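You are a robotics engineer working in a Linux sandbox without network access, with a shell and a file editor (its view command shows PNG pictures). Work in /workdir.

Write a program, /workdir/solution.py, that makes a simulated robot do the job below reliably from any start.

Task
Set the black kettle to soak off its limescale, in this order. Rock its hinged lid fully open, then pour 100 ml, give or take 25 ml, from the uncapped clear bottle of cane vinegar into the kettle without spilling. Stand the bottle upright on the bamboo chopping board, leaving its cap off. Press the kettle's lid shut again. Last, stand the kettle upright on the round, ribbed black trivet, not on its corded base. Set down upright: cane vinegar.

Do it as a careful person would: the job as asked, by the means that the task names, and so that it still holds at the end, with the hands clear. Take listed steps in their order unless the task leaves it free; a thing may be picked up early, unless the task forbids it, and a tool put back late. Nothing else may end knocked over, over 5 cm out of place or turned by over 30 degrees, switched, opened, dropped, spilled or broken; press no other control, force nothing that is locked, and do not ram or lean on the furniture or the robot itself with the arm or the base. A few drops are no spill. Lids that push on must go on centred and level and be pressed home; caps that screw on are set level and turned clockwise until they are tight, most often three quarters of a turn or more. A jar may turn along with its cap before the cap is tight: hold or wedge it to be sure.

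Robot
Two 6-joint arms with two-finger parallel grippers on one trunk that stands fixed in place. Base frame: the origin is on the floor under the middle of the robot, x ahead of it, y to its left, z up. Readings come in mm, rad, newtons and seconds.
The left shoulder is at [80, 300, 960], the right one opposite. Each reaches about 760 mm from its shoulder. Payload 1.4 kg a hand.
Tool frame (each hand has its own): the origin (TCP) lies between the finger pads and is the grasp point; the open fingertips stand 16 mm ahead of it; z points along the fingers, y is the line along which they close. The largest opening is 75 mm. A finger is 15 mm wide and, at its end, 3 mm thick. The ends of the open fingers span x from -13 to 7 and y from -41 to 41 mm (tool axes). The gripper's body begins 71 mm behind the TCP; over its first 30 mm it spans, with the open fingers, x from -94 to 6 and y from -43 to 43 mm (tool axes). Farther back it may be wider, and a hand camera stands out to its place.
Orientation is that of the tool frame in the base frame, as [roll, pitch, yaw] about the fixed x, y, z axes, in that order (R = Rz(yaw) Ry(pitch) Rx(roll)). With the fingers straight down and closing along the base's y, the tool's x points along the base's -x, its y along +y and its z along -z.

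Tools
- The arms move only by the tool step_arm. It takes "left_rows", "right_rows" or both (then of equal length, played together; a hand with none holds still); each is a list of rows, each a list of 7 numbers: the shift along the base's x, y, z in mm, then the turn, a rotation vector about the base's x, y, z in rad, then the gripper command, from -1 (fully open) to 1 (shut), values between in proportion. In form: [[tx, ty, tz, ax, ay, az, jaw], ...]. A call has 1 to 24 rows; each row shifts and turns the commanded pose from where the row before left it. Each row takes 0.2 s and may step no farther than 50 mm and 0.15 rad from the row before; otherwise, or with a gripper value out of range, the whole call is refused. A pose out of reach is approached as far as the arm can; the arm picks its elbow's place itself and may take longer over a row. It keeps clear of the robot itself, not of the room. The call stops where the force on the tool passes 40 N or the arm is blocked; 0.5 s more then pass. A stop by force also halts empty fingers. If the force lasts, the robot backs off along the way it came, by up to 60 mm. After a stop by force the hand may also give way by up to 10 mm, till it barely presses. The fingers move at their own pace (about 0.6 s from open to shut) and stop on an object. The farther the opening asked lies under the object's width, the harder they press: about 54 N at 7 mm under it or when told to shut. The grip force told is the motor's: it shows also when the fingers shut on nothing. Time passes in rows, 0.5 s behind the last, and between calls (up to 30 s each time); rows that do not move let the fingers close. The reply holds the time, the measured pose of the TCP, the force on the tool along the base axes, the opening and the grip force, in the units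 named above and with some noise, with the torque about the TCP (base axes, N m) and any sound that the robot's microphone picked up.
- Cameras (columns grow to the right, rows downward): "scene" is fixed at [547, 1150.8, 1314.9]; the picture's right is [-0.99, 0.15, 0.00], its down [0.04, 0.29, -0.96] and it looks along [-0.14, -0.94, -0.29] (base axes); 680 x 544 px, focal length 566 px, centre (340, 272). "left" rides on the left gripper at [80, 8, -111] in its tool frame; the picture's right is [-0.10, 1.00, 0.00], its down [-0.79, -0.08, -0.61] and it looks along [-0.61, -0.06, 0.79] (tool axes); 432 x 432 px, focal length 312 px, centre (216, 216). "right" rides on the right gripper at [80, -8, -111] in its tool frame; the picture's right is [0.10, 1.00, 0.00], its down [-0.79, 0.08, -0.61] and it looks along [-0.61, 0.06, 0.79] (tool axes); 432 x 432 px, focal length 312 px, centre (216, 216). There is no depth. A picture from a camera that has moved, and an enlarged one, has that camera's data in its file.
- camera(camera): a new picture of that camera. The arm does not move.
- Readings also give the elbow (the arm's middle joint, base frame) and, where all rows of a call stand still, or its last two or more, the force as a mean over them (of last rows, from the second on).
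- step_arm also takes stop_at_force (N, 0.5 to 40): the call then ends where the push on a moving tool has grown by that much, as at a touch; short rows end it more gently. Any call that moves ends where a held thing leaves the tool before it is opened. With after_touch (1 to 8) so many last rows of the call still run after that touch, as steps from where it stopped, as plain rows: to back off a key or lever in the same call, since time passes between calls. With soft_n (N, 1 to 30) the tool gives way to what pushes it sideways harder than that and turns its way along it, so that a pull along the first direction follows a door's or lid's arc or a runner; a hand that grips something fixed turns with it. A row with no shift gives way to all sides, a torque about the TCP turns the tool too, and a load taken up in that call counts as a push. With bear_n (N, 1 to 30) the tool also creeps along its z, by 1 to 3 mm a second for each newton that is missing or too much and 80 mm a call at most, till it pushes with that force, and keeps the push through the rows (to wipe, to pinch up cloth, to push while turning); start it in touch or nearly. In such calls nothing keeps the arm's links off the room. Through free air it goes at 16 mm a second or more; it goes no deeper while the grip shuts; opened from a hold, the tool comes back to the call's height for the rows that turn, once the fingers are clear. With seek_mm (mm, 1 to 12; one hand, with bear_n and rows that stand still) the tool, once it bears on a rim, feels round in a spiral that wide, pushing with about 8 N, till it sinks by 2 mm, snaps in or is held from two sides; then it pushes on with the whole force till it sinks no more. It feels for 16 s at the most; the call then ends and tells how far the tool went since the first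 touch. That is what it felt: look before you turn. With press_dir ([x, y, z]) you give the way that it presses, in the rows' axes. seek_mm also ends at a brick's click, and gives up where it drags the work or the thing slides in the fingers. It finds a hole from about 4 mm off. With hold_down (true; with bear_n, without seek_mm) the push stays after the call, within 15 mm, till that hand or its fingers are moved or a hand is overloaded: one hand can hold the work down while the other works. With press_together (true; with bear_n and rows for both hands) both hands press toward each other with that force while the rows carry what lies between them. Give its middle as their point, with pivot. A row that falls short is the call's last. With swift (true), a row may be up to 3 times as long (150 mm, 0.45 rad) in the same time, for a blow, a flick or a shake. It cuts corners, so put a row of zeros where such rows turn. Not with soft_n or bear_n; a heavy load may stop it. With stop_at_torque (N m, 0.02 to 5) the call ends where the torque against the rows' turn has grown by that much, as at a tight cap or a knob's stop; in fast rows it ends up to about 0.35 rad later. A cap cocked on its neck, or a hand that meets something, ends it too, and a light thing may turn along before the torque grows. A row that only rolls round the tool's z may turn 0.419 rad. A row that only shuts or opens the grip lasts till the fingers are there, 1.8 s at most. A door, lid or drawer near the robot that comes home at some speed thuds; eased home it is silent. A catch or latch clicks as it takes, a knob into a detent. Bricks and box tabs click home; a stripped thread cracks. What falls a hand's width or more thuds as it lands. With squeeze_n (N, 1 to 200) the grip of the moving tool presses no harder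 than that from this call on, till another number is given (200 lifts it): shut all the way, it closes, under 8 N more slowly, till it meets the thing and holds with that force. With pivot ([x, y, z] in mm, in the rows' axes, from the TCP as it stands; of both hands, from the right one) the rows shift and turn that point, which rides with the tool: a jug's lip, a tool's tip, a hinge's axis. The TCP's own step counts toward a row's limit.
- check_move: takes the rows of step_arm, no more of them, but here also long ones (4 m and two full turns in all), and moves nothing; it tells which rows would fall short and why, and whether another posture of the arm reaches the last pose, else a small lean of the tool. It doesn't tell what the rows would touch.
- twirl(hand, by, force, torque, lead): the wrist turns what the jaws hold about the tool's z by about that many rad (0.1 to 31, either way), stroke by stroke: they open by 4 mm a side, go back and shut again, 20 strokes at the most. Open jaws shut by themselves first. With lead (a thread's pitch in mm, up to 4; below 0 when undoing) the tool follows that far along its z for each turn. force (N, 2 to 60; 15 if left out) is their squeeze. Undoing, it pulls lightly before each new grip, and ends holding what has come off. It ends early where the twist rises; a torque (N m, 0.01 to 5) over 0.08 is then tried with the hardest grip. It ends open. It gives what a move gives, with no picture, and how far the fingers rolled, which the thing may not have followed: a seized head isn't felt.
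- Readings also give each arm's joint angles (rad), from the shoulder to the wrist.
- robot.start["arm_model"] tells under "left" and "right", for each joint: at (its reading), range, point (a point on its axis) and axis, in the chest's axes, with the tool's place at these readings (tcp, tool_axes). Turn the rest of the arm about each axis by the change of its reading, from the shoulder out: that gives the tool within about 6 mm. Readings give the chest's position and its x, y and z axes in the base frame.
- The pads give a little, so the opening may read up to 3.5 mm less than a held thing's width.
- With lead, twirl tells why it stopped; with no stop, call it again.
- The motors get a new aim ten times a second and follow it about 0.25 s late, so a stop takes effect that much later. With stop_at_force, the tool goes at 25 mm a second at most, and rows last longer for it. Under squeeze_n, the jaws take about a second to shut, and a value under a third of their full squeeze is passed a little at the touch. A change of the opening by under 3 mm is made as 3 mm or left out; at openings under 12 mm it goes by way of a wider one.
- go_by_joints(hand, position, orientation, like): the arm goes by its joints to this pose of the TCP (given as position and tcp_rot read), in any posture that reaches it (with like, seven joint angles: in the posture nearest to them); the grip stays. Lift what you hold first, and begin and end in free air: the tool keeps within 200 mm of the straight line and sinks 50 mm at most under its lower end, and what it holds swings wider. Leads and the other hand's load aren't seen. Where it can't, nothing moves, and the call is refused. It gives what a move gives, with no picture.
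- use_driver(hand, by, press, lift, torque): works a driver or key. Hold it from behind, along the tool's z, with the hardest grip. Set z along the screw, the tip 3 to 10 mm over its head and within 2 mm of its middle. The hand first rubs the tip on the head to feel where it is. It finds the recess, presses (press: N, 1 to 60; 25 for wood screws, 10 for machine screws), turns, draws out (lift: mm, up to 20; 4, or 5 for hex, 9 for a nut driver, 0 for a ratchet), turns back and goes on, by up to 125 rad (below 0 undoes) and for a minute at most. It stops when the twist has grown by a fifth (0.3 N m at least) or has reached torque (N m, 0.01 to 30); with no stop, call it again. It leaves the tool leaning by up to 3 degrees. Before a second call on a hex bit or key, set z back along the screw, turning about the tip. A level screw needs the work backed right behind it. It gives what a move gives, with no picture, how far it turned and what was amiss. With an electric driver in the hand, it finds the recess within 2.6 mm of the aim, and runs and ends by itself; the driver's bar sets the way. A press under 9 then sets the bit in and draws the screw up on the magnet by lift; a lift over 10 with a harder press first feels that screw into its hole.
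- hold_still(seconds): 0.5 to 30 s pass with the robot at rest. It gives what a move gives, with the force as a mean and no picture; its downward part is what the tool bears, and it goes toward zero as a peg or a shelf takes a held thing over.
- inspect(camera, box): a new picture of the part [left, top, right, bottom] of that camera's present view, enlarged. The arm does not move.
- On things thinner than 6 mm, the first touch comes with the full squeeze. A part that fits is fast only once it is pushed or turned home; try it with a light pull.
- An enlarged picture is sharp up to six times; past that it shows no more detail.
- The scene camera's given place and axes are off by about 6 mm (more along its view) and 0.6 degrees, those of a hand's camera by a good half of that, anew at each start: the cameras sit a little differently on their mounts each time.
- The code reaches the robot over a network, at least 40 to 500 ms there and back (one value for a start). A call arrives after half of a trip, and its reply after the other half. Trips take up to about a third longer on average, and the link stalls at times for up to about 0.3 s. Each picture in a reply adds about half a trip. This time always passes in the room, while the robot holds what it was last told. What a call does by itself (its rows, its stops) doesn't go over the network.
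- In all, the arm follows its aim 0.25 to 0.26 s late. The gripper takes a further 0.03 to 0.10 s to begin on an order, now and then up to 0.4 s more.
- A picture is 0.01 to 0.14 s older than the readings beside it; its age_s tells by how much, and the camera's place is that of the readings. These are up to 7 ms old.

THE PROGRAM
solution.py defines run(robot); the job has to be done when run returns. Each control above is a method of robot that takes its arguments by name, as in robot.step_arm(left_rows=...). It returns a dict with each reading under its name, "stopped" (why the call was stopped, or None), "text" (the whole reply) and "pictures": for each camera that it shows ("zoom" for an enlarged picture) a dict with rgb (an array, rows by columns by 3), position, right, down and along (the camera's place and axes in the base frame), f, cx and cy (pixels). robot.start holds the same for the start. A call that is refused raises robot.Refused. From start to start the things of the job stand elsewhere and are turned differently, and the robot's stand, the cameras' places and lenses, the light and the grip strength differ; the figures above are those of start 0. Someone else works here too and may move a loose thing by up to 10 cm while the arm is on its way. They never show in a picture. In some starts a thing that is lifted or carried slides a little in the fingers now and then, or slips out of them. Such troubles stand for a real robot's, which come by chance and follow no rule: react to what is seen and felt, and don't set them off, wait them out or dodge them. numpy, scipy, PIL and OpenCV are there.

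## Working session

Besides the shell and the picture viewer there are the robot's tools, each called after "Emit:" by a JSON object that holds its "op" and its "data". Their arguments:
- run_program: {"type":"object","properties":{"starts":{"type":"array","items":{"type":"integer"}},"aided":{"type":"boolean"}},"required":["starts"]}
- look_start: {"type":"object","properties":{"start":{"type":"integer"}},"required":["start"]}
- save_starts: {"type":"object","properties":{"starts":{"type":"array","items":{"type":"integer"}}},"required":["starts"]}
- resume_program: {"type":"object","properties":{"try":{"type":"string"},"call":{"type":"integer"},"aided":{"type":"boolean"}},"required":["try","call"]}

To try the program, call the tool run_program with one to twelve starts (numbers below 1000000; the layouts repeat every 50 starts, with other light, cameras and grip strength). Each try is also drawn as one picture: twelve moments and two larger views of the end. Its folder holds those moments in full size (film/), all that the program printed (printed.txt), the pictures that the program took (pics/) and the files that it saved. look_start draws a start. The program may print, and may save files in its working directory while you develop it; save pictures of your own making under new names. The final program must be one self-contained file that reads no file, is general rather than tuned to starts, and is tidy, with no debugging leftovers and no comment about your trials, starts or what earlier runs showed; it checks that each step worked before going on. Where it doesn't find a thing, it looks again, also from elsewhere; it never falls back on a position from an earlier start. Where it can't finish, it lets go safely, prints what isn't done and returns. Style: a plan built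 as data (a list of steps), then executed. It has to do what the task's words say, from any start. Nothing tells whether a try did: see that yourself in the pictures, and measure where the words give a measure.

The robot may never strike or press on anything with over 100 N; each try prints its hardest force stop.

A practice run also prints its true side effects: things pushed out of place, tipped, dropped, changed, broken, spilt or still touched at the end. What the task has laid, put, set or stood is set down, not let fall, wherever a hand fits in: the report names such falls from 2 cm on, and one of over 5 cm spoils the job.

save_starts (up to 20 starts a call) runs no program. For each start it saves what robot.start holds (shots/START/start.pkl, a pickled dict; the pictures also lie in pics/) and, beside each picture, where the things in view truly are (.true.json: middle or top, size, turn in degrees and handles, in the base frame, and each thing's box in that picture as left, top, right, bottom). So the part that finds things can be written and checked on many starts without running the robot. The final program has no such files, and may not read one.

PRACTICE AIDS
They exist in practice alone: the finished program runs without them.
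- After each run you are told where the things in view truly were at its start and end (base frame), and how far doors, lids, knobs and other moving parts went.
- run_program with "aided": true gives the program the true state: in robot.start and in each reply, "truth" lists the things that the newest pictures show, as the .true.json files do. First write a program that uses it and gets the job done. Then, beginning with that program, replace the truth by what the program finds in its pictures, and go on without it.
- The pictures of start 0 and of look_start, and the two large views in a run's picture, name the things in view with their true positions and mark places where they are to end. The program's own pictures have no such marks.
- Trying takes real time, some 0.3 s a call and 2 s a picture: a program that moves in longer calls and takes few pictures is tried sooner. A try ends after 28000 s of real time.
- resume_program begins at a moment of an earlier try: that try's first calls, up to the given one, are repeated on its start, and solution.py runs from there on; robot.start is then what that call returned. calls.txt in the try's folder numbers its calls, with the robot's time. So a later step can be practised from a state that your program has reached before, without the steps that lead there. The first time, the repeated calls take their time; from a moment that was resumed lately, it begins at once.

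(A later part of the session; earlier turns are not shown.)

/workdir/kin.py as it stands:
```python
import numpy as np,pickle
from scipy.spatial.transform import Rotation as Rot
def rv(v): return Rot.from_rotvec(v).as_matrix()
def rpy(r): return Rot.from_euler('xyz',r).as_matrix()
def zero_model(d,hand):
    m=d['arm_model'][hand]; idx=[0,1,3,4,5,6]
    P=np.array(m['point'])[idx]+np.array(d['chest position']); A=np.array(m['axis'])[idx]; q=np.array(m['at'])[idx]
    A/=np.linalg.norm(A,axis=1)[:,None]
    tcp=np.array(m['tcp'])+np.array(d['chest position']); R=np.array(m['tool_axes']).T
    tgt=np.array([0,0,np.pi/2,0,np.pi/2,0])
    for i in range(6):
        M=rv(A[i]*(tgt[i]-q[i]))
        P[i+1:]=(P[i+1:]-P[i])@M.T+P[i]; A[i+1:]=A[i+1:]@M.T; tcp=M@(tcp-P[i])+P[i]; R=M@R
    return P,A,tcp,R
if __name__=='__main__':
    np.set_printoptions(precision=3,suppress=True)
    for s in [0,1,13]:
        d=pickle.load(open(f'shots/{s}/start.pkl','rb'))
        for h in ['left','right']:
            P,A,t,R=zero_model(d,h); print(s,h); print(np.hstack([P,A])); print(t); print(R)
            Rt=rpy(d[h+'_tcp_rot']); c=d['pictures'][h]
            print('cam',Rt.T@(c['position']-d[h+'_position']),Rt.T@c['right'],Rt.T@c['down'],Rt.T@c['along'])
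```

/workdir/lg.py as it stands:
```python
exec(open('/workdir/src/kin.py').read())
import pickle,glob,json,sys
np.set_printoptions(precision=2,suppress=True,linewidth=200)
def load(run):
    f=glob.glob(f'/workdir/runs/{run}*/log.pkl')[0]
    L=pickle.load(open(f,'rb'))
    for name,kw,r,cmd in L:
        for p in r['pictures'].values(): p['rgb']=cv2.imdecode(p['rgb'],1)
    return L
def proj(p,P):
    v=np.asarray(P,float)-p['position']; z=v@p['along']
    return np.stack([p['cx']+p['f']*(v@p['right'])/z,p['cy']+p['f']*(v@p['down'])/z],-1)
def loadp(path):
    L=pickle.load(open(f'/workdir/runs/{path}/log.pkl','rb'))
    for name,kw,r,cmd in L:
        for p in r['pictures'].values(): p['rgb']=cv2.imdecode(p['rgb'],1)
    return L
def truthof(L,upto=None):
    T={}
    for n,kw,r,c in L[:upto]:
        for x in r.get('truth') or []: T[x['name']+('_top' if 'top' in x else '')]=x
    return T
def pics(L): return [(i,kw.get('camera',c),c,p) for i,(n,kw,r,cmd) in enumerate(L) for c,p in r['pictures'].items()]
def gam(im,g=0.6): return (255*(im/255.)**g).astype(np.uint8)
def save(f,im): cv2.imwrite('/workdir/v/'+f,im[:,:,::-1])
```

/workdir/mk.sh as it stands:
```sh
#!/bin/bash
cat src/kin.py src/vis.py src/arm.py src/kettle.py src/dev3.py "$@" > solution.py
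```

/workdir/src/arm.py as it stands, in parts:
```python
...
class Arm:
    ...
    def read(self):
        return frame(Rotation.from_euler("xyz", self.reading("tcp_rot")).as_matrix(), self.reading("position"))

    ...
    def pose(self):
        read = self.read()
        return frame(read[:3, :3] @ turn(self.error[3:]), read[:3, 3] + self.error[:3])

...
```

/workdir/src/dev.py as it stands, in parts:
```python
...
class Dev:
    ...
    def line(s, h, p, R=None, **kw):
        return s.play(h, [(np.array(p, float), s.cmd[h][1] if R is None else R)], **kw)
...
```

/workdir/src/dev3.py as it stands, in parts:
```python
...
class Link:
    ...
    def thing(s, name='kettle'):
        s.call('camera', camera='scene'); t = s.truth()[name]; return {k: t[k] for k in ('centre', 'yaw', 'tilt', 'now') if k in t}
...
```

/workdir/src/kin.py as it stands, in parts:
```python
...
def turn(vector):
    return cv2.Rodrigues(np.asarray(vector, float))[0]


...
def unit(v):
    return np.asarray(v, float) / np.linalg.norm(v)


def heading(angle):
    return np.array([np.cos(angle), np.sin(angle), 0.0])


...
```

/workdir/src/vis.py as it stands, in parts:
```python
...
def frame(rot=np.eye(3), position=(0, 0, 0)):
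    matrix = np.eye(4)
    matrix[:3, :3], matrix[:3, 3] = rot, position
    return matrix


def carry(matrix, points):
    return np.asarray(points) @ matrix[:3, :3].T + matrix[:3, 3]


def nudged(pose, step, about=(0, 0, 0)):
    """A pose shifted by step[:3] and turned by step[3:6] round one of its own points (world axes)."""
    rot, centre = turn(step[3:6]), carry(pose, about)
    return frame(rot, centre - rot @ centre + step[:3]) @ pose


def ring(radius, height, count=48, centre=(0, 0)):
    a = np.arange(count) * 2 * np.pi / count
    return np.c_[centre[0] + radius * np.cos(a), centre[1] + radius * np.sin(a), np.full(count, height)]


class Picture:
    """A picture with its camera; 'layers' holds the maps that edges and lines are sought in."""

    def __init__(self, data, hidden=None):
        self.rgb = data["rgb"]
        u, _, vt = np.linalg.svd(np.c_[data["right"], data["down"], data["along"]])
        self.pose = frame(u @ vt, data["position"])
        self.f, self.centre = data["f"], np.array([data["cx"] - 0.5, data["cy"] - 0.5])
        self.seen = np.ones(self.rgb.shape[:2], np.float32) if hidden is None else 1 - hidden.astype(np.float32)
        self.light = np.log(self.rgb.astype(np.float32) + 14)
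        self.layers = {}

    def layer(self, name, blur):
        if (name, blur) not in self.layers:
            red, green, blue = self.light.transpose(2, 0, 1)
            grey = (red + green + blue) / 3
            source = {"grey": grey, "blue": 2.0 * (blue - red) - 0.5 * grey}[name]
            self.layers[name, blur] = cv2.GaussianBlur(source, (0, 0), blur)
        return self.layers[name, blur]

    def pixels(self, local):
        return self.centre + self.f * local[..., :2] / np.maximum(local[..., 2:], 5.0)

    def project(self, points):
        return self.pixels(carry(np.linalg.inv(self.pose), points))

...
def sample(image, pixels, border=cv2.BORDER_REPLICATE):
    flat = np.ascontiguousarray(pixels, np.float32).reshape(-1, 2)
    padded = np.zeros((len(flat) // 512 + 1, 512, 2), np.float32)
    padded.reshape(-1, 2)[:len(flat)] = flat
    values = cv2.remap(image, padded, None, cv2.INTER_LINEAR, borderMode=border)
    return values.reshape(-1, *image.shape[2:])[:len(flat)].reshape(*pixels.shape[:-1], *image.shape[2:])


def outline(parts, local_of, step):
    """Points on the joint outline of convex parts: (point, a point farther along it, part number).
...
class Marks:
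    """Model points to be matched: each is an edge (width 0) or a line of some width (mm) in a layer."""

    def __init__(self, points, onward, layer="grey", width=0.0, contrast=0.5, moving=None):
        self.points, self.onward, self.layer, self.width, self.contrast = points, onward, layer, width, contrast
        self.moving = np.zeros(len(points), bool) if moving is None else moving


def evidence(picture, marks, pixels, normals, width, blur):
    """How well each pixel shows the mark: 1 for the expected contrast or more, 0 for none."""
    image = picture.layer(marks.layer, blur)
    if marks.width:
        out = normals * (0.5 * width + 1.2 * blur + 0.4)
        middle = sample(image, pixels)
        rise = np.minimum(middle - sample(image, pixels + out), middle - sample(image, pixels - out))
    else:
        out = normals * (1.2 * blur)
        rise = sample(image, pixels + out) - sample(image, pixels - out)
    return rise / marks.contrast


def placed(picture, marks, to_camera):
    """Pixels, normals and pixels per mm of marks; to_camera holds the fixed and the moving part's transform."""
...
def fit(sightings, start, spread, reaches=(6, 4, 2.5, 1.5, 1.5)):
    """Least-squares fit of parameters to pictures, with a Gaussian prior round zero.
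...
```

View /workdir/v/m.png

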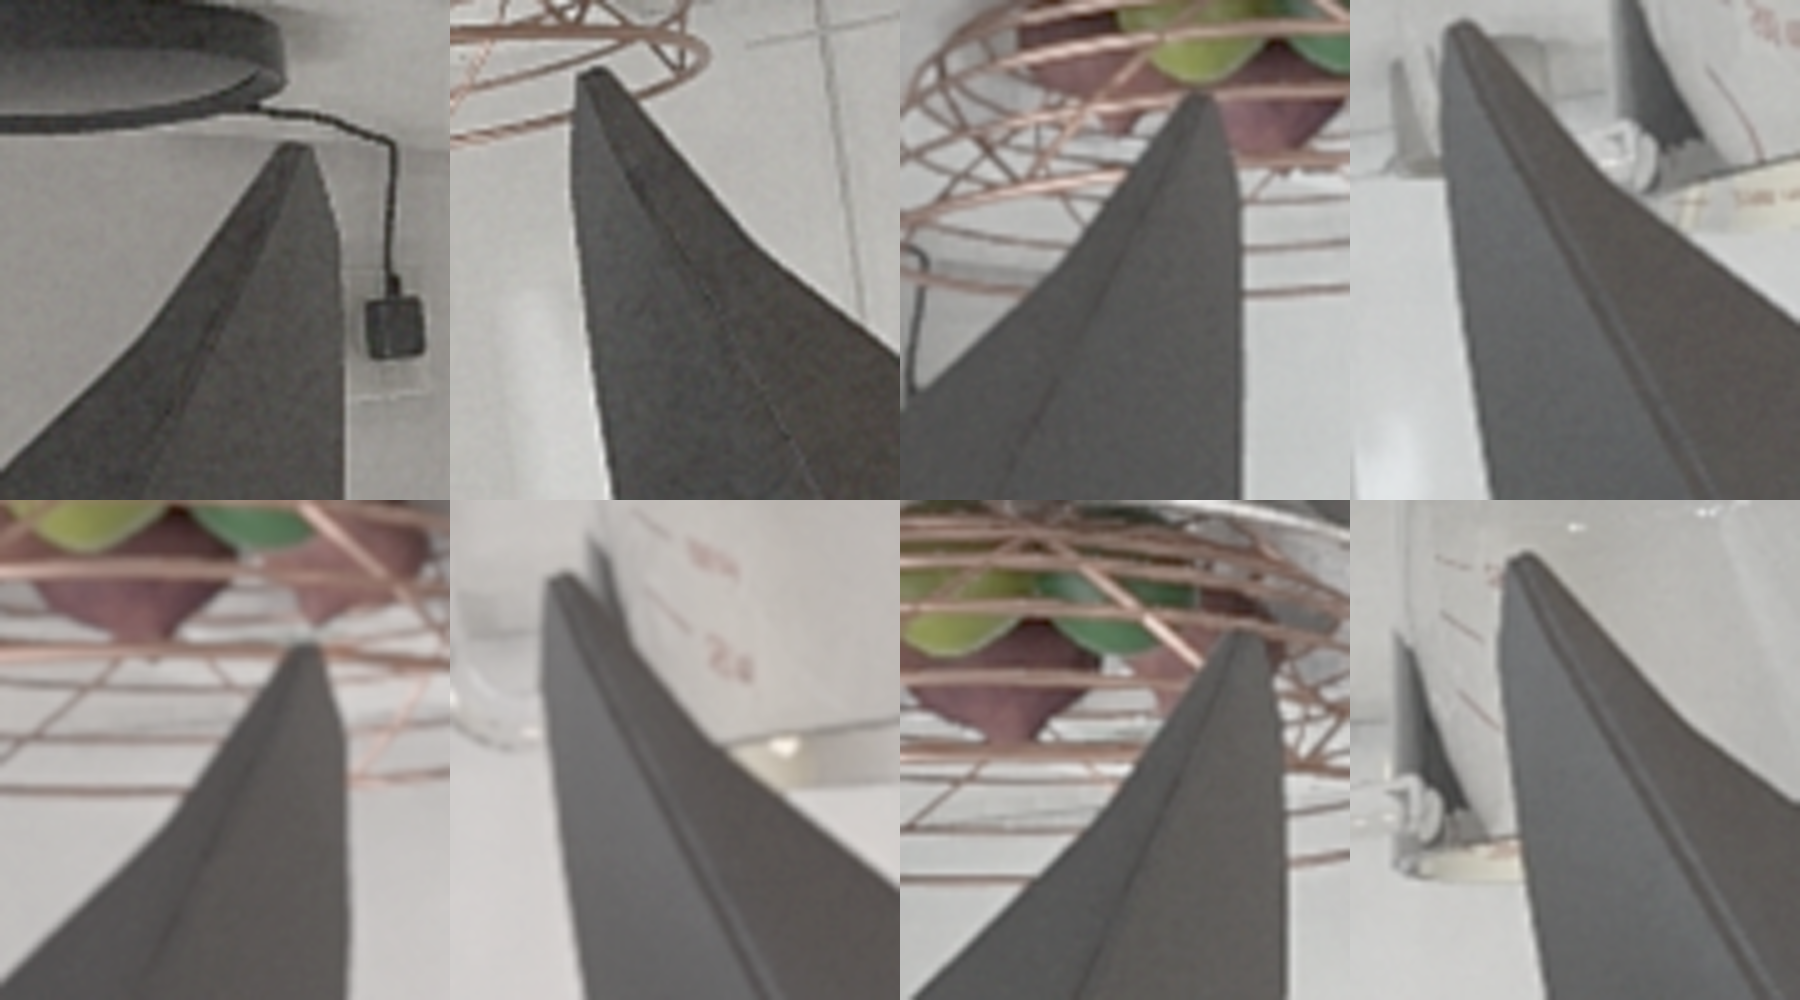

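```bash
cd /workdir && cat > f2.py <<'E'
exec(open('lg.py').read())
for f in ['vis','arm','kettle']: exec(open(f'src/{f}.py').read())
from scipy.optimize import least_squares
def mount(h):
    s=1 if h=='left' else -1
    right=unit([-0.0975*s,0.9952,0]); along=unit([-0.6093,-0.0597*s,0.7907]); along=unit(along-right*(along@right))
    return frame(np.c_[right,np.cross(along,right),along],[80.3,8*s,-110.8])
M=mount('right')
def back(px,kind,s):
    d=M[:3,:3]@np.r_[(np.array(px)-215.5)/311.8,1]; o=M[:3,3]
    if kind=='o': t=(6.5-o[0])/d[0]
    else: t=(37.5+0.055*16-s*o[1]-0.055*o[2])/(s*d[1]+0.055*d[2])
    return o+t*d
for s,I,O in ((-1,[(131,171),(136,176),(136,200),(131,245),(117,318)],[(131,171),(127,173),(100,201),(0,279)]),(1,[(302,186),(297,190),(292,205),(291,260),(292,372)],[(302,186),(307,189),(331,223),(430,318)])):
    print([back(p,'i',s).round(1).tolist() for p in I],[back(p,'o',s).round(1).tolist() for p in O])
# symmetric polyline, refined on the data
P0=np.array([[-24,40.5,-35],[-8.5,38.2,5],[0,37.5,15],[5,38.5,16],[6.5,40.5,13],[6.5,45,-12],[6.5,60,-40]],float)
def fmarks(P,step=1.5):
    run=np.r_[0,np.cumsum(np.linalg.norm(np.diff(P,axis=0),axis=1))]; at=np.arange(.5,run[-1]-1,step)
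    a,b=[np.stack([np.interp(at+d,run,c) for c in P.T],1) for d in (0,.5)]
    return Marks(np.vstack([a,a*[1,-1,1]]),np.vstack([b,(2*a-b)*[1,-1,1]]),contrast=.5)
D=[]
for run in sorted(os.listdir('runs')) if 'os' in globals() else sorted(glob.glob('runs/0[02][15]_start*')):
    if not glob.glob(run+'/log.pkl') or run.endswith('start0'): continue
    L=loadp(run[5:]); P=pics(L)
    for h in ('left','right'): D.append((run,h,[Picture(p) for i,cam,c,p in P if c==h][-3:]))
for s in range(20):
    d=pickle.load(open(f'shots/{s}/start.pkl','rb'))
    if s in (0,5,6,11,15,17,18):
        for h in ('left','right'): D.append((s,h,[Picture(d['pictures'][h])]))
P=P0.copy(); Xs=[np.zeros(6) for _ in D]
for it in range(4):
    m=fmarks(P); obs=[]; out=[]
    for k,(run,h,ps) in enumerate(D):
        def pose_of(x,h=h): t=np.linalg.inv(nudged(mount(h),x)); return t,t
        x,sh,C=fit([(p,lambda t:[m],pose_of) for p in ps],Xs[k],[2.5]*3+[.004]*3,(7,5,3,2,1.5,1) if it==0 else (3,2,1.5,1)); Xs[k]=x; out.append(np.r_[x[:3],np.mean(sh)])
        for p in ps:
            px,n,sc=placed(p,m,pose_of(x)); sh_=np.linspace(-7,7,57); e=evidence(p,m,px[:,None]+sh_[:,None]*n[:,None],n[:,None],0,.9)
            ok=e.max(1)>.7; obs.append((h,x,p,(px+sh_[e.argmax(1)][:,None]*n)[ok]))
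    out=np.array(out); print(it,'mean',out.mean(0),'std',out.std(0),'min share',out[:,3].min())
    def res(v):
        Q=v[:21].reshape(-1,3); r=[]
        for h,x,p,px in obs[::2]:
            t=np.linalg.inv(nudged(mount(h),x-np.r_[out[:,:3].mean(0),0,0,0])); best=np.full(len(px),99.)
            for s in (1,-1):
                q=p.pixels(carry(t,Q*[1,s,1])); a,b=q[:-1],q[1:]; d=b-a; w=np.clip(((px[:,None]-a)*d).sum(2)/(d*d).sum(1),[-9]+[0]*5,[1]*5+[9])
                best=np.minimum(best,np.linalg.norm(px[:,None]-a-w[...,None]*d,axis=2).min(1))
            r.append(best)
        return np.r_[np.concatenate(r),(Q-P0).ravel()*.7]
    P=least_squares(res,P.ravel(),loss='soft_l1',f_scale=.5,max_nfev=12).x.reshape(-1,3); print(P.round(1).tolist(),np.median(res(P.ravel())))
print(out.round(1).T)
E
time python3 f2.py
```

```text
[[9.4, -37.9, 8.1], [2.8, -37.6, 15.1], [-9.0, -37.7, 12.4], [-26.3, -38.4, -0.8], [-44.9, -40.0, -28.7]] [[6.5, -39.2, 13.0], [6.5, -40.5, 11.0], [6.5, -45.9, -11.5], [6.5, -62.0, -52.1]]
[[9.3, 37.9, 7.9], [4.5, 37.7, 11.8], [-4.5, 37.7, 12.3], [-24.2, 38.7, -5.5], [-59.1, 40.7, -42.1]] [[6.5, 39.7, 12.5], [6.5, 41.6, 10.2], [6.5, 45.6, -14.1], [6.5, 62.9, -56.5]]
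0 mean [ 1.27 -0.19 -0.8   0.41] std [2.62 2.16 2.75 0.03] min share 0.3127572016460905
[[-24.3, 35.7, -60.5], [-19.9, 38.0, 1.1], [-6.6, 38.2, 17.3], [5.1, 38.2, 16.5], [4.1, 41.2, 15.9], [4.2, 45.7, -10.2], [5.4, 57.1, -40.2]] 0.33596430729988214
1 mean [-0.1  -0.09  0.27  0.63] std [2.81 2.23 3.08 0.05] min share 0.5288461538461539
[[-39.2, 37.9, -36.1], [-28.4, 38.9, -5.3], [-6.7, 38.1, 16.6], [5.5, 38.8, 17.7], [4.0, 41.6, 14.6], [4.1, 45.9, -10.1], [4.9, 57.7, -40.3]] 0.2090883969405087
2 mean [ 0.01 -0.1  -0.05  0.88] std [2.84 2.22 3.09 0.06] min share 0.7802197802197802
[[-52.5, 40.5, -33.7], [-20.0, 38.5, 3.6], [-6.3, 38.3, 17.8], [5.3, 39.2, 18.2], [3.6, 41.8, 15.2], [3.9, 46.0, -9.7], [4.6, 58.1, -40.3]] 0.1903218969120796
3 mean [-0.01 -0.09 -0.04  0.9 ] std [2.86 2.25 3.12 0.06] min share 0.7929824561403508
[[-53.2, 40.7, -33.7], [-20.5, 38.7, 4.0], [-7.3, 38.6, 18.3], [4.7, 39.0, 19.1], [3.3, 41.8, 16.7], [3.5, 46.3, -9.3], [4.3, 58.5, -40.3]] 0.16557221232810887
[[-3.1 -2.6 -0.9  0.8  0.7 -1.4 -3.6 -3.3 -3.1  7.8  4.1 -0.4  0.4 -1.3  0.8  4.9  2.6  2.3  0.2 -6.1 -0.2 -0.9 -2.4  1.6 -1.8  0.4 -3.1  7.8  0.6 -1.2  1.6 -2.8 -1.8  1.2  0.  -2.1 -3.2 -0.3  4.3
   0.8  1.4  0.8]
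 [-0.4  0.2  0.5 -4.6  5.1 -1.2  1.5 -3.   0.9  0.4 -0.9  1.  -0.3  0.5  1.   3.   1.  -1.5 -0.5 -0.2  2.9  0.7 -0.1  2.1 -3.6 -3.7  1.   0.4  0.5  0.1 -0.6 -0.4 -3.3 -2.8 -4.6 -0.8  1.3 -4.6 -0.6
   2.8  3.   3.8]
 [-2.6  2.6  0.5 -4.4 -2.4  3.7  5.3 -2.8 -1.2 -0.6 -4.   0.5  2.2  0.6  1.  -4.7 -0.9 -1.5 -2.2  3.  -6.2 -1.8  6.5 -3.5  3.  -0.  -1.1 -0.7 -0.2 -2.1  1.5 -1.   1.8 -2.   0.5  9.4  2.2  2.4 -3.4
   4.1 -2.7 -0.3]
 [ 0.9  0.9  0.9  0.9  0.9  0.9  1.   0.9  0.9  0.9  0.9  0.9  0.8  0.8  0.8  0.9  0.9  0.8  0.8  0.9  0.8  0.8  0.9  0.8  0.8  0.9  0.9  0.8  0.9  0.8  1.   0.9  1.   1.   1.   1.   1.   1.   1.
   1.   1.   1. ]]
real	0m13.306s
user	0m16.629s
sys	0m0.455s
```

```bash
cd /workdir && cat > t2.py <<'E'
exec(open('lg.py').read())
for f in ['vis','arm','kettle']: exec(open(f'src/{f}.py').read())
rows=[[],[]]
for s in (4,13,7,14):
    L=loadp(f'021_start{s}'); T=truthof(L); B=np.array(T['trivet']['centre']); B[2]=915; P=pics(L); R=turn(Z*np.radians(T['trivet']['yaw']))
    zs=[p for i,cam,c,p in P if c=='zoom']; ls=[p for i,cam,c,p in P if c=='left']
    for k,p in enumerate((zs[3],ls[-3])):
        pic=Picture(p); u,w=np.meshgrid(np.arange(-120,120,.5),np.arange(120,-120,-.5)); Q=B+u[...,None]*R[:,0]+w[...,None]*R[:,1]
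        im=gam(cv2.remap(p['rgb'],pic.project(Q).astype(np.float32),None,cv2.INTER_CUBIC),.7)
        for t in range(0,480,20): cv2.line(im,(0,t),(12,t),(255,0,0)); cv2.line(im,(t,0),(t,12),(255,0,0))
        rows[k].append(im)
save('m.png',np.vstack([np.hstack(r) for r in rows]))
E
python3 t2.py
```

```text
(no output)
```

View /workdir/v/m.png

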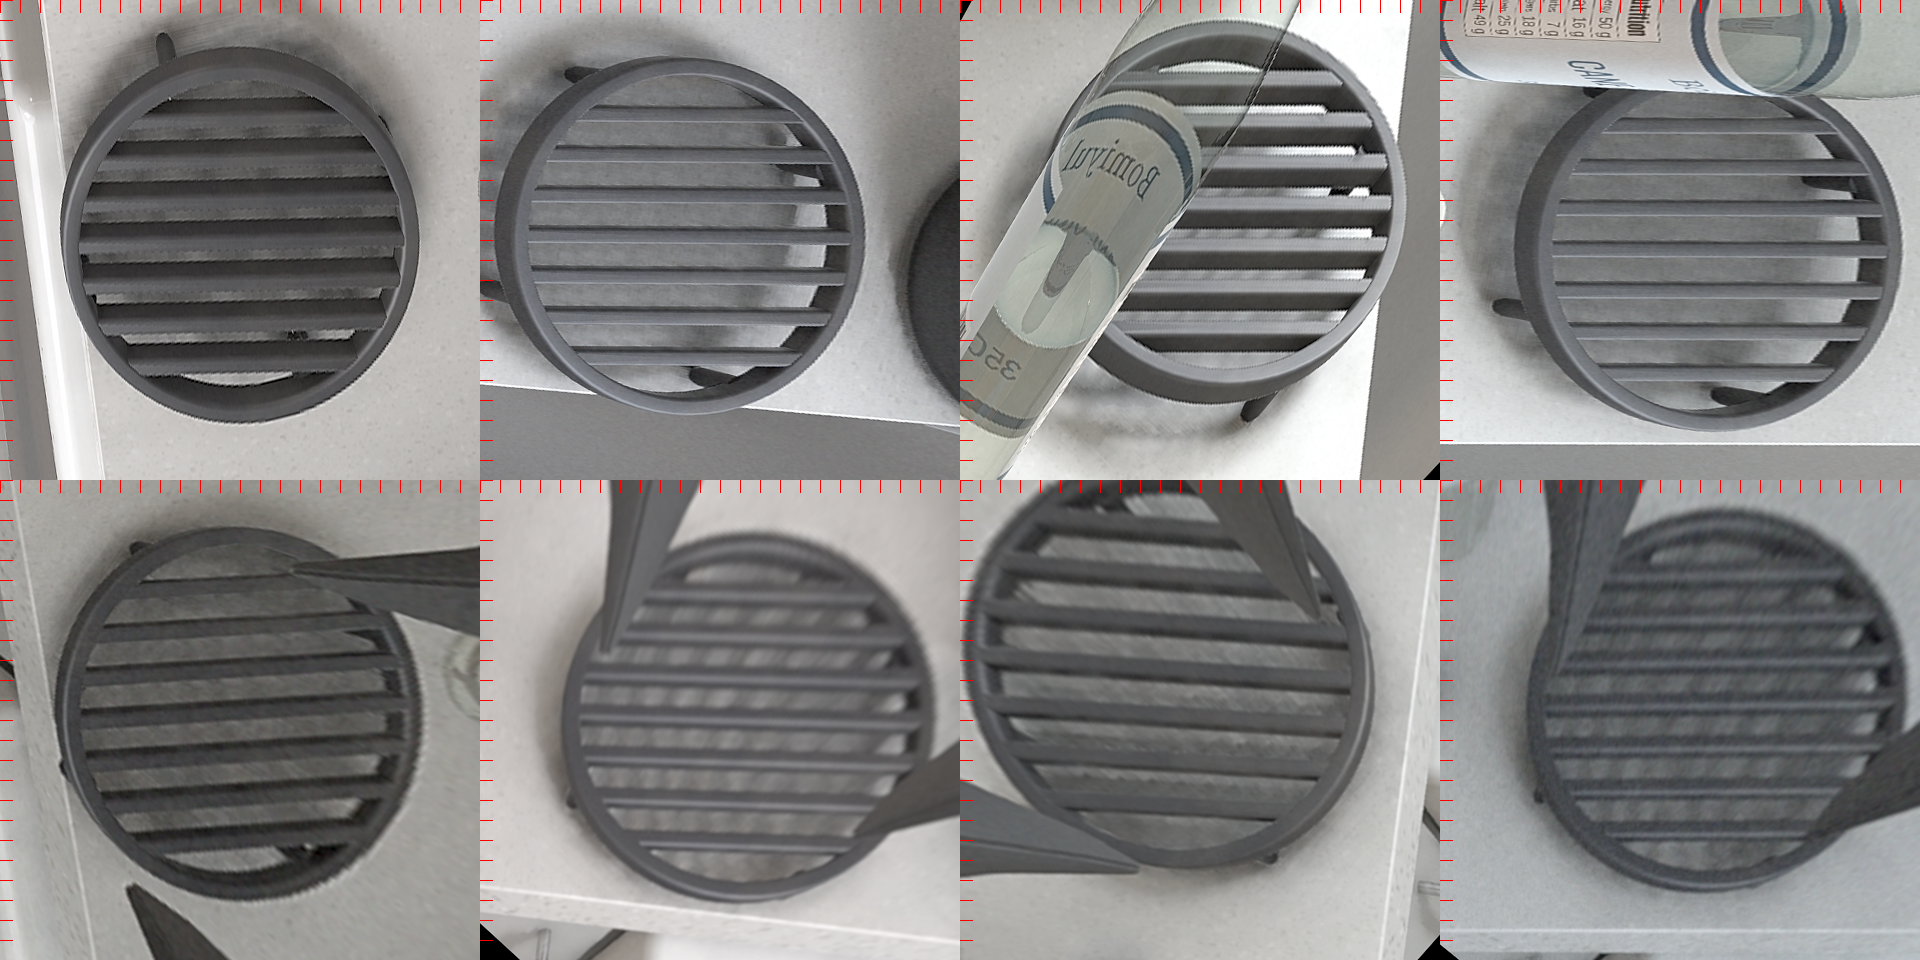

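```bash
cd /workdir && python3 - <<'E'
s=open('src/vis.py').read()
s=s.replace('''            source = {"grey": grey, "blue": 2.0 * (blue - red) - 0.5 * grey}[name]
            self.layers[name, blur] = cv2.GaussianBlur(source, (0, 0), blur)''','''            mixes = {"grey": (1, 1, 1), "blue": (-5.5, -0.5, 4.5), "glass": (4, -5, 4), "wood": (3, 0, -3)}
            self.layers[name, blur] = cv2.GaussianBlur(self.light @ np.float32(mixes[name]) / 3, (0, 0), blur)''')
s=s.replace('''            red, green, blue = self.light.transpose(2, 0, 1)
            grey = (red + green + blue) / 3
''','')
s=s.replace('''    def __init__(self, data, hidden=None):
        self.rgb = data["rgb"]
        u, _, vt = np.linalg.svd(np.c_[data["right"], data["down"], data["along"]])
        self.pose = frame(u @ vt, data["position"])
''','''    def __init__(self, data, hidden=None):
        self.rgb = data["rgb"]
        u, _, vt = np.linalg.svd(np.c_[data["right"], data["down"], data["along"]])
        self.pose = frame(u @ vt, data["position"])
''')
s=s.replace('''    """Model points to be matched: each is an edge (width 0) or a line of some width (mm) in a layer."""

    def __init__(self, points, onward, layer="grey", width=0.0, contrast=0.5, moving=None):
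        self.points, self.onward, self.layer, self.width, self.contrast = points, onward, layer, width, contrast
''','''    """Model points to be matched: each is an edge (width 0) or a line of some width (mm) in a layer."""

    def __init__(self, points, onward, layer="grey", width=0.0, contrast=0.5, moving=None, signed=True):
        self.points, self.onward, self.layer, self.width, self.contrast = points, onward, layer, width, contrast
        self.signed = signed
''')
s=s.replace("    return rise / marks.contrast\n","    return (rise if marks.signed else np.abs(rise)) / marks.contrast\n")
s+='''

def scan(picture, all_marks, to_camera, changes, blur):
    """The mean evidence for a thing's marks under each of many rigid changes, given in the camera's axes."""
    total, count = np.zeros(len(changes)), np.zeros(len(changes))
    for marks in all_marks:
        if not len(marks.points):
            continue
        _, normals, scale = placed(picture, marks, to_camera)
        local = np.where(marks.moving[:, None], carry(to_camera[1], marks.points), carry(to_camera[0], marks.points))
        for first in range(0, len(changes), 2000):
            part = changes[first:first + 2000].astype(np.float32)
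            pixels = picture.pixels(local.astype(np.float32) @ part[:, :3, :3].transpose(0, 2, 1) + part[:, None, :3, 3])
            seen = sample(picture.seen, pixels, cv2.BORDER_CONSTANT)
            found = np.tanh(evidence(picture, marks, pixels, normals, (marks.width * scale)[:, None], blur))
            total[first:first + 2000] += (seen * np.maximum(found, -0.3)).sum(1)
            count[first:first + 2000] += 0.5 + 0.5 * seen.sum(1)
    return total / np.maximum(count, 0.6 * count.max())
'''
open('src/vis.py','w').write(s)
E
cat > src/things.py <<'E'


# ---------------------------------------------------------------- the things of the job

COUNTER = 900.0
HINGE, KNOB, LID_OPEN = np.array([58.0, 0, 199]), np.array([-16.0, 0, 222]), np.radians(82)
HANDLE = np.array([[55, 0, 178], [96, 0, 182.3], [111.3, 0, 176], [120.6, 0, 162], [122.6, 0, 139],
                   [127, 0, 70], [121.4, 0, 55], [109.6, 0, 46], [70, 0, 35]])
SWITCH = heading(np.radians(-61.5))
RIM, LIP, LEDGE = 196.0, 203.0, 18.0
RIB_PITCH = 20.4


def lid_frame(angle):
    return nudged(np.eye(4), np.r_[0, 0, 0, 0, angle, 0], HINGE)


def turned_part(*profile, count=48, centre=(0, 0)):
    return np.vstack([ring(radius, height, count, centre) for radius, height in profile])


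class Thing:
    """Something that stands on the counter. Its origin is the middle of its foot; 'pose' is where it was last seen."""

    name, middle, size, has_front = "", 0.0, 0.0, False

    def __init__(self):
        self.pose, self.lid = None, 0.0

    def place(self):
        return self.pose[:3, 3]

    def yaw(self):
        return np.arctan2(self.pose[1, 0], self.pose[0, 0])

    def moved(self, x):
        return nudged(self.pose, np.r_[x[0], x[1], 0, 0, 0, x[2]])

    def seen_from(self, camera, x=np.zeros(4)):
        fixed = np.linalg.inv(camera) @ self.moved(x)
        return fixed, fixed @ lid_frame(self.lid + x[3])

    def posts(self):
        """Upright cylinders that enclose the thing: x, y, top, radius."""
        own = np.array(self.own_posts(), float)
        return np.c_[carry(self.pose, own[:, :3]), own[:, 3]]


class Kettle(Thing):
    """Its x axis points to the handle, where the lid's hinge is too."""

    name, middle, size, has_front = "kettle", 115.0, 165.0, True

    def __init__(self):
        super().__init__()
        k = np.arange(160) + 0.5
        height, a = 1 - k / 80, k * np.pi * (3 - 5 ** 0.5)
        ball = 11.2 * np.c_[np.sqrt(1 - height ** 2) * np.cos(a), np.sqrt(1 - height ** 2) * np.sin(a), height]
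        pot = turned_part((76, 0), (78, 2.5), (78, 14), (69.3, 105), (59.3, 195), count=64)
        spout = np.array([[-82.3, 2, 195], [-82.3, -2, 195], [-53, 27, 195], [-53, -27, 195], [-63, 0, 161],
                          [-56, 22, 170], [-56, -22, 170]])
        lever = np.array([SWITCH * r + np.cross(Z, SWITCH) * s + Z * z
                          for r in (95, 119) for s in (-11, 11) for z in (19.5, 25.5)])
        dome = turned_part((58.6, 197.5), (58.6, 200.8), (50, 204.4), (23, 208.4), (8, 210.3))
        dome[:, 0] = np.maximum(dome[:, 0], -38)
        cap = turned_part((7, 217), (11, 219), (12, 222), (11, 225), (7, 227), count=24, centre=KNOB[:2])
        stem = turned_part((5.1, 207), (5.1, 219), count=16, centre=KNOB[:2])
        self.body = [pot, spout, lever] + [np.vstack([a + ball, b + ball]) for a, b in zip(HANDLE, HANDLE[1:])]
        self.cover = [dome, cap, stem]

    def marks(self, to_camera):
        swing = np.linalg.inv(to_camera[0]) @ to_camera[1]
        parts = self.body + [carry(swing, part) for part in self.cover]
        steps = [5.0, 3.5, 3.0] + [5.0] * (len(self.body) - 3) + [4.0, 2.0, 2.0]
        points, onward, part = outline(parts, lambda p: carry(to_camera[0], p), steps)
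        moving, back = part >= len(self.body), np.linalg.inv(swing)
        points[moving], onward[moving] = carry(back, points[moving]), carry(back, onward[moving])
        return [Marks(points, onward, moving=moving)]

    def round_marks(self, to_camera):
        points, onward, _ = outline([self.body[0]], lambda p: carry(to_camera[0], p), [7.0])
        return [Marks(points, onward)]

    def own_posts(self):
        lid = carry(lid_frame(self.lid), np.vstack([ring(46, 204, 10), [[0, 0, 205]]]))
        return [[0, 0, 200, 62], [0, 0, 150, 69], [0, 0, 80, 78], [-68, 0, 196, 15], [75, 0, 192, 12],
                [98, 0, 193, 12], [118, 0, 178, 13], [126, 0, 135, 12], [*(107 * SWITCH[:2]), 27, 17],
                [*carry(lid_frame(self.lid), KNOB + 5 * Z), 12], *[[*(p + 13 * np.sin(self.lid) * Z), 13] for p in lid]]


class Bottle(Thing):
    """Clear glass: known by the tint of its outline, the label's blue stripes and the white ring on its neck."""

    name, middle, size = "bottle", 100.0, 135.0

    def __init__(self):
        super().__init__()
        self.parts = [turned_part((26, 0), (29, 4), (29, 116), (27.6, 126), (23.5, 140), (14.2, 166)),
                      turned_part((13.6, 160), (13.6, LIP))]

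    def marks(self, to_camera):
        points, onward, _ = outline(self.parts, lambda p: carry(to_camera[0], p), [3.5, 3.5])
        label = (points[:, 2] > 25) & (points[:, 2] < 105)
        glass = ~label & (np.abs(points[:, 2] - 183) > 5)
        found = [Marks(points[glass], onward[glass], "glass", contrast=0.14),
                 Marks(points[label][::2], onward[label][::2], contrast=0.35, signed=False)]
        eye = np.linalg.inv(to_camera[0])[:3, 3]
        for radius, height, layer, width, contrast, arcs in ((29.2, 98.8, "blue", 3.4, 0.45, (0, np.pi)),
                                                             (29.2, 31.4, "blue", 3.4, 0.45, (0,)),
                                                             (15.8, 183.0, "grey", 2.5, 0.3, (0,))):
            a = np.concatenate([arc + np.linspace(-1.15, 1.15, 17) for arc in arcs]) + np.arctan2(eye[1], eye[0])
            arc, ahead = (np.c_[radius * np.cos(b), radius * np.sin(b), np.full(len(a), height)] for b in (a, a + 0.03))
            found.append(Marks(arc, ahead, layer, width, contrast))
        return found

    round_marks = marks

    def own_posts(self):
        return [[0, 0, 135, 29], [0, 0, 160, 23], [0, 0, LIP, 16]]


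class Trivet(Thing):
    """A dark ring, told from the kettle's corded base by its ribs."""

    name, middle, size = "trivet", 12.0, 130.0

    def marks(self, to_camera):
        hoop = turned_part((87.5, 10), (90, 12), (90, 16), (87.5, LEDGE), count=64)
        points, onward, _ = outline([hoop], lambda p: carry(to_camera[0], p), [5.0])
        return [Marks(points, onward, contrast=0.4)]

    round_marks = marks

    def ribbed(self, picture, camera):
        """The amplitude of stripes at the ribs' pitch inside the ring."""
        grid = np.mgrid[-64:65:2, -64:65:2].reshape(2, -1).T.astype(float)
        grid = grid[np.hypot(*grid.T) < 64]
        pixels = picture.pixels(carry(self.seen_from(camera)[0], np.c_[grid, np.full(len(grid), 15.0)]))
        grey = sample(picture.layer("grey", 0.6), pixels)
        across = np.array([heading(a)[:2] for a in np.arange(0, np.pi, 0.04)])
        waves = np.exp(2j * np.pi * (across @ grid.T) / RIB_PITCH)
        return 2 * np.abs((waves - waves.mean(1, keepdims=True)) @ grey).max() / len(grid)

    def own_posts(self):
        return [[0, 0, LEDGE, 90]]


def match(sights, rig, mount, start, spread, reaches):
    """Fit a camera's rig (six numbers) and the things it shows (x, y, yaw and lid of each) to (picture, thing) pairs."""
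    def sighting(k, picture, thing):
        return picture, thing.marks, lambda x: thing.seen_from(nudged(rig, x[:6]) @ mount, x[6 + 4 * k:10 + 4 * k])
    return fit([sighting(k, *sight) for k, sight in enumerate(sights)], start, np.maximum(spread, 1e-4), reaches)


def search(picture, camera, thing, area, step, blur, count=4):
    """The best places for a thing within an area of the counter, each as (score, pose)."""
    (x0, x1), (y0, y1), level = *area, thing.pose[2, 3] if thing.pose is not None else COUNTER
    places = np.mgrid[x0:x1:step, y0:y1:step].reshape(2, -1).T
    facing = np.arctan2(*(camera[:2, 3] - places).T[::-1])
    poses = np.tile(np.eye(4), (len(places), 1, 1))
    poses[:, :3, :3], poses[:, :2, 3], poses[:, 2, 3] = Rotation.from_rotvec(np.outer(facing, Z)).as_matrix(), places, level
    to_camera = np.linalg.inv(camera) @ poses
    model = to_camera[np.argmin(np.linalg.norm(places - places.mean(0), axis=1))]
    scores = scan(picture, thing.round_marks((model, model)), (model, model), to_camera @ np.linalg.inv(model), blur)
    best = []
    for _ in range(count):
        k = np.argmax(scores)
        best.append((scores[k], poses[k]))
        scores[np.linalg.norm(places - places[k], axis=1) < 45] = -1
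    return best
E
cat > t2.py <<'E'
exec(open('lg.py').read())
for f in ['vis','arm','things']: exec(open(f'src/{f}.py').read())
import time
for s in (4,8,13,7,12,14,16,19):
    L=loadp(f'021_start{s}'); T=truthof(L,8); P=pics(L); zs=[Picture(p) for i,cam,c,p in P if c=='zoom']; z=zs[0]
    for th,key,step,blur in ((Kettle(),'kettle',6,3),(Trivet(),'trivet',5,2),(Bottle(),'cane vinegar bottle',3,1.5)):
        t=time.time(); c=np.array(T[key]['centre'][:2])-(28*heading(np.radians(T[key]['yaw']))[:2] if key=='kettle' else 0)
        r=search(z,z.pose,th,((330,830),(-480,330)),step,blur,3); o=[]
        for sc,p in r:
            th.pose=p; o.append('%.2f %s'%(sc,(p[:2,3]-c).round())+(' rib %.2f'%th.ribbed(z,z.pose) if key=='trivet' else ''))
        print(s,th.name,' | '.join(o),'%.1fs'%(time.time()-t))
E
python3 t2.py
```

```text
4 kettle 1.34 [5. 6.] | 0.77 [ 11. -42.] | 0.71 [-43. 306.] 0.0s
4 trivet 1.71 [0. 6.] rib 0.38 | 0.82 [  65. -264.] rib 0.10 | 0.58 [  60. -359.] rib 0.13 0.1s
4 bottle 1.02 [-1.  4.] | 0.59 [ -58. -221.] | 0.56 [-142. -191.] 0.3s
8 kettle 1.39 [  6. -29.] | 0.96 [ 12. -77.] | 0.84 [-6. 19.] 0.0s
8 trivet 1.56 [  5. -10.] rib 0.16 | 0.86 [ -15. -260.] rib 0.01 | 0.67 [ 235. -415.] rib 0.03 0.1s
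8 bottle 0.75 [ 10. -13.] | 0.60 [-152. -328.] | 0.54 [-161. -283.] 0.3s
13 kettle 1.33 [-3. 24.] | 0.67 [ -9. -24.] | 0.66 [ 27. 264.] 0.0s
13 trivet 1.30 [ 4. 24.] rib 0.23 | 1.17 [ 279. -376.] rib 0.05 | 0.88 [  -1. -191.] rib 0.01 0.1s
13 bottle 0.99 [ 0. 15.] | 0.52 [ -90. -393.] | 0.48 [-222. -315.] 0.3s
7 kettle 1.19 [-11.  -6.] | 0.76 [-41. -78.] | 0.75 [ 7. 36.] 0.0s
7 trivet 1.23 [ -4. -13.] rib 0.45 | 0.96 [ 256. -468.] rib 0.06 | 0.86 [  11. -238.] rib 0.02 0.1s
7 bottle 0.87 [-10. -18.] | 0.64 [-130. -333.] | 0.55 [-154. -375.] 0.3s
12 kettle 1.46 [  3. -37.] | 1.16 [ -9. -85.] | 1.03 [15. 11.] 0.0s
12 trivet 1.40 [  5. -23.] rib 0.53 | 0.97 [ 285. -413.] rib 0.03 | 0.75 [20. 22.] rib 0.30 0.1s
12 bottle 0.76 [-120. -356.] | 0.65 [ -36. -386.] | 0.65 [-141. -437.] 0.3s
14 kettle 1.34 [ -3. -30.] | 1.16 [ -9. -78.] | 0.95 [-3. 18.] 0.0s
14 trivet 1.24 [ -5. -10.] rib 0.15 | 0.94 [ 270. -470.] rib 0.04 | 0.86 [  45. -340.] rib 0.04 0.1s
14 bottle 0.92 [ -2. -16.] | 0.77 [ -32. -397.] | 0.73 [ -35. -508.] 0.3s
16 kettle 1.50 [11. -9.] | 1.18 [ 11. -57.] | 1.00 [11. 39.] 0.0s
16 trivet 1.46 [ 9. -9.] rib 0.13 | 1.04 [ 299. -464.] rib 0.05 | 0.90 [  19. -219.] rib 0.03 0.1s
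16 bottle 0.83 [ 11. -17.] | 0.64 [ -85. -305.] | 0.52 [-154.  -68.] 0.3s
19 kettle 1.38 [-19.   4.] | 0.83 [-19. -44.] | 0.83 [-19.  52.] 0.0s
19 trivet 1.47 [-9. 11.] rib 0.14 | 0.95 [ 241. -409.] rib 0.03 | 0.94 [ -34. -259.] rib 0.01 0.1s
19 bottle 0.85 [-10.   0.] | 0.63 [-154. -336.] | 0.52 [-232. -426.] 0.3s
```

```bash
cd /workdir && python3 - <<'E'
s=open('src/vis.py').read()
i=s.index('def scan(')
s=s[:i]+'''def scan(picture, all_marks, to_camera, changes, blur):
    """The mean evidence for a thing's marks under each of many rigid changes, given in the camera's axes."""
    scores = []
    for marks in (marks for marks in all_marks if len(marks.points)):
        _, normals, scale = placed(picture, marks, to_camera)
        local = np.where(marks.moving[:, None], carry(to_camera[1], marks.points), carry(to_camera[0], marks.points))
        parts = []
        for part in np.array_split(changes.astype(np.float32), len(changes) // 2000 + 1):
            pixels = picture.pixels(local.astype(np.float32) @ part[:, :3, :3].transpose(0, 2, 1) + part[:, None, :3, 3])
            seen = sample(picture.seen, pixels, cv2.BORDER_CONSTANT)
            found = np.tanh(evidence(picture, marks, pixels, normals, (marks.width * scale)[:, None], blur))
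            parts.append((seen * np.maximum(found, -0.3)).mean(1) / (0.5 + 0.5 * seen.mean(1)))
        scores.append(np.concatenate(parts))
    return np.average(scores, 0, [marks.weight for marks in all_marks if len(marks.points)])
'''
s=s.replace('moving=None, signed=True):','moving=None, signed=True, weight=1.0):').replace('        self.signed = signed\n','        self.signed, self.weight = signed, weight\n')
open('src/vis.py','w').write(s)
s=open('src/things.py').read()
s=s.replace("contrast=0.35, signed=False)]","contrast=0.35, signed=False, weight=0.4)]")
s=s.replace("found.append(Marks(arc, ahead, layer, width, contrast))","found.append(Marks(arc, ahead, layer, width, contrast, weight=len(arcs) * 0.8))")
open('src/things.py','w').write(s)
E
sed -i "s/for th,key,step,blur in .*/for th,key,step,blur in ((Bottle(),'cane vinegar bottle',3,1.5),(Bottle(),'cane vinegar bottle',3,1.0)):/" t2.py; python3 t2.py
```

```text
4 bottle 0.57 [-1.  4.] | 0.19 [ -55. -248.] | 0.15 [-124. -281.] 0.3s
4 bottle 0.63 [-1.  4.] | 0.17 [ -55. -251.] | 0.14 [  32. -119.] 0.3s
8 bottle 0.28 [ 10. -13.] | 0.14 [-173. -376.] | 0.13 [-206. -427.] 0.3s
8 bottle 0.29 [ 10. -13.] | 0.15 [-206. -424.] | 0.14 [-173. -376.] 0.3s
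13 bottle 0.36 [ 0. 15.] | 0.12 [-186. -303.] | 0.10 [ 120. -114.] 0.3s
13 bottle 0.38 [ 0. 15.] | 0.11 [-171. -303.] | 0.10 [ 90. -75.] 0.3s
7 bottle 0.33 [-10. -18.] | 0.22 [-148. -381.] | 0.13 [ -91. -429.] 0.3s
7 bottle 0.33 [-10. -18.] | 0.21 [-148. -381.] | 0.13 [-85. -36.] 0.3s
12 bottle 0.19 [ -96. -413.] | 0.18 [-141. -434.] | 0.18 [  3. -26.] 0.3s
12 bottle 0.21 [  0. -29.] | 0.19 [ -96. -410.] | 0.15 [-156. -500.] 0.3s
14 bottle 0.38 [ -2. -16.] | 0.22 [ -86. -475.] | 0.19 [ -38. -505.] 0.3s
14 bottle 0.34 [ -2. -16.] | 0.20 [ -86. -478.] | 0.16 [ -38. -508.] 0.3s
16 bottle 0.36 [ 11. -14.] | 0.18 [-100. -347.] | 0.15 [-148. -362.] 0.3s
16 bottle 0.35 [ 11. -14.] | 0.17 [-100. -347.] | 0.14 [  29. -149.] 0.3s
19 bottle 0.35 [-10.   0.] | 0.15 [-229. -423.] | 0.14 [  92. -135.] 0.3s
19 bottle 0.38 [-10.   0.] | 0.13 [-229. -423.] | 0.13 [-199. -381.] 0.3s
```

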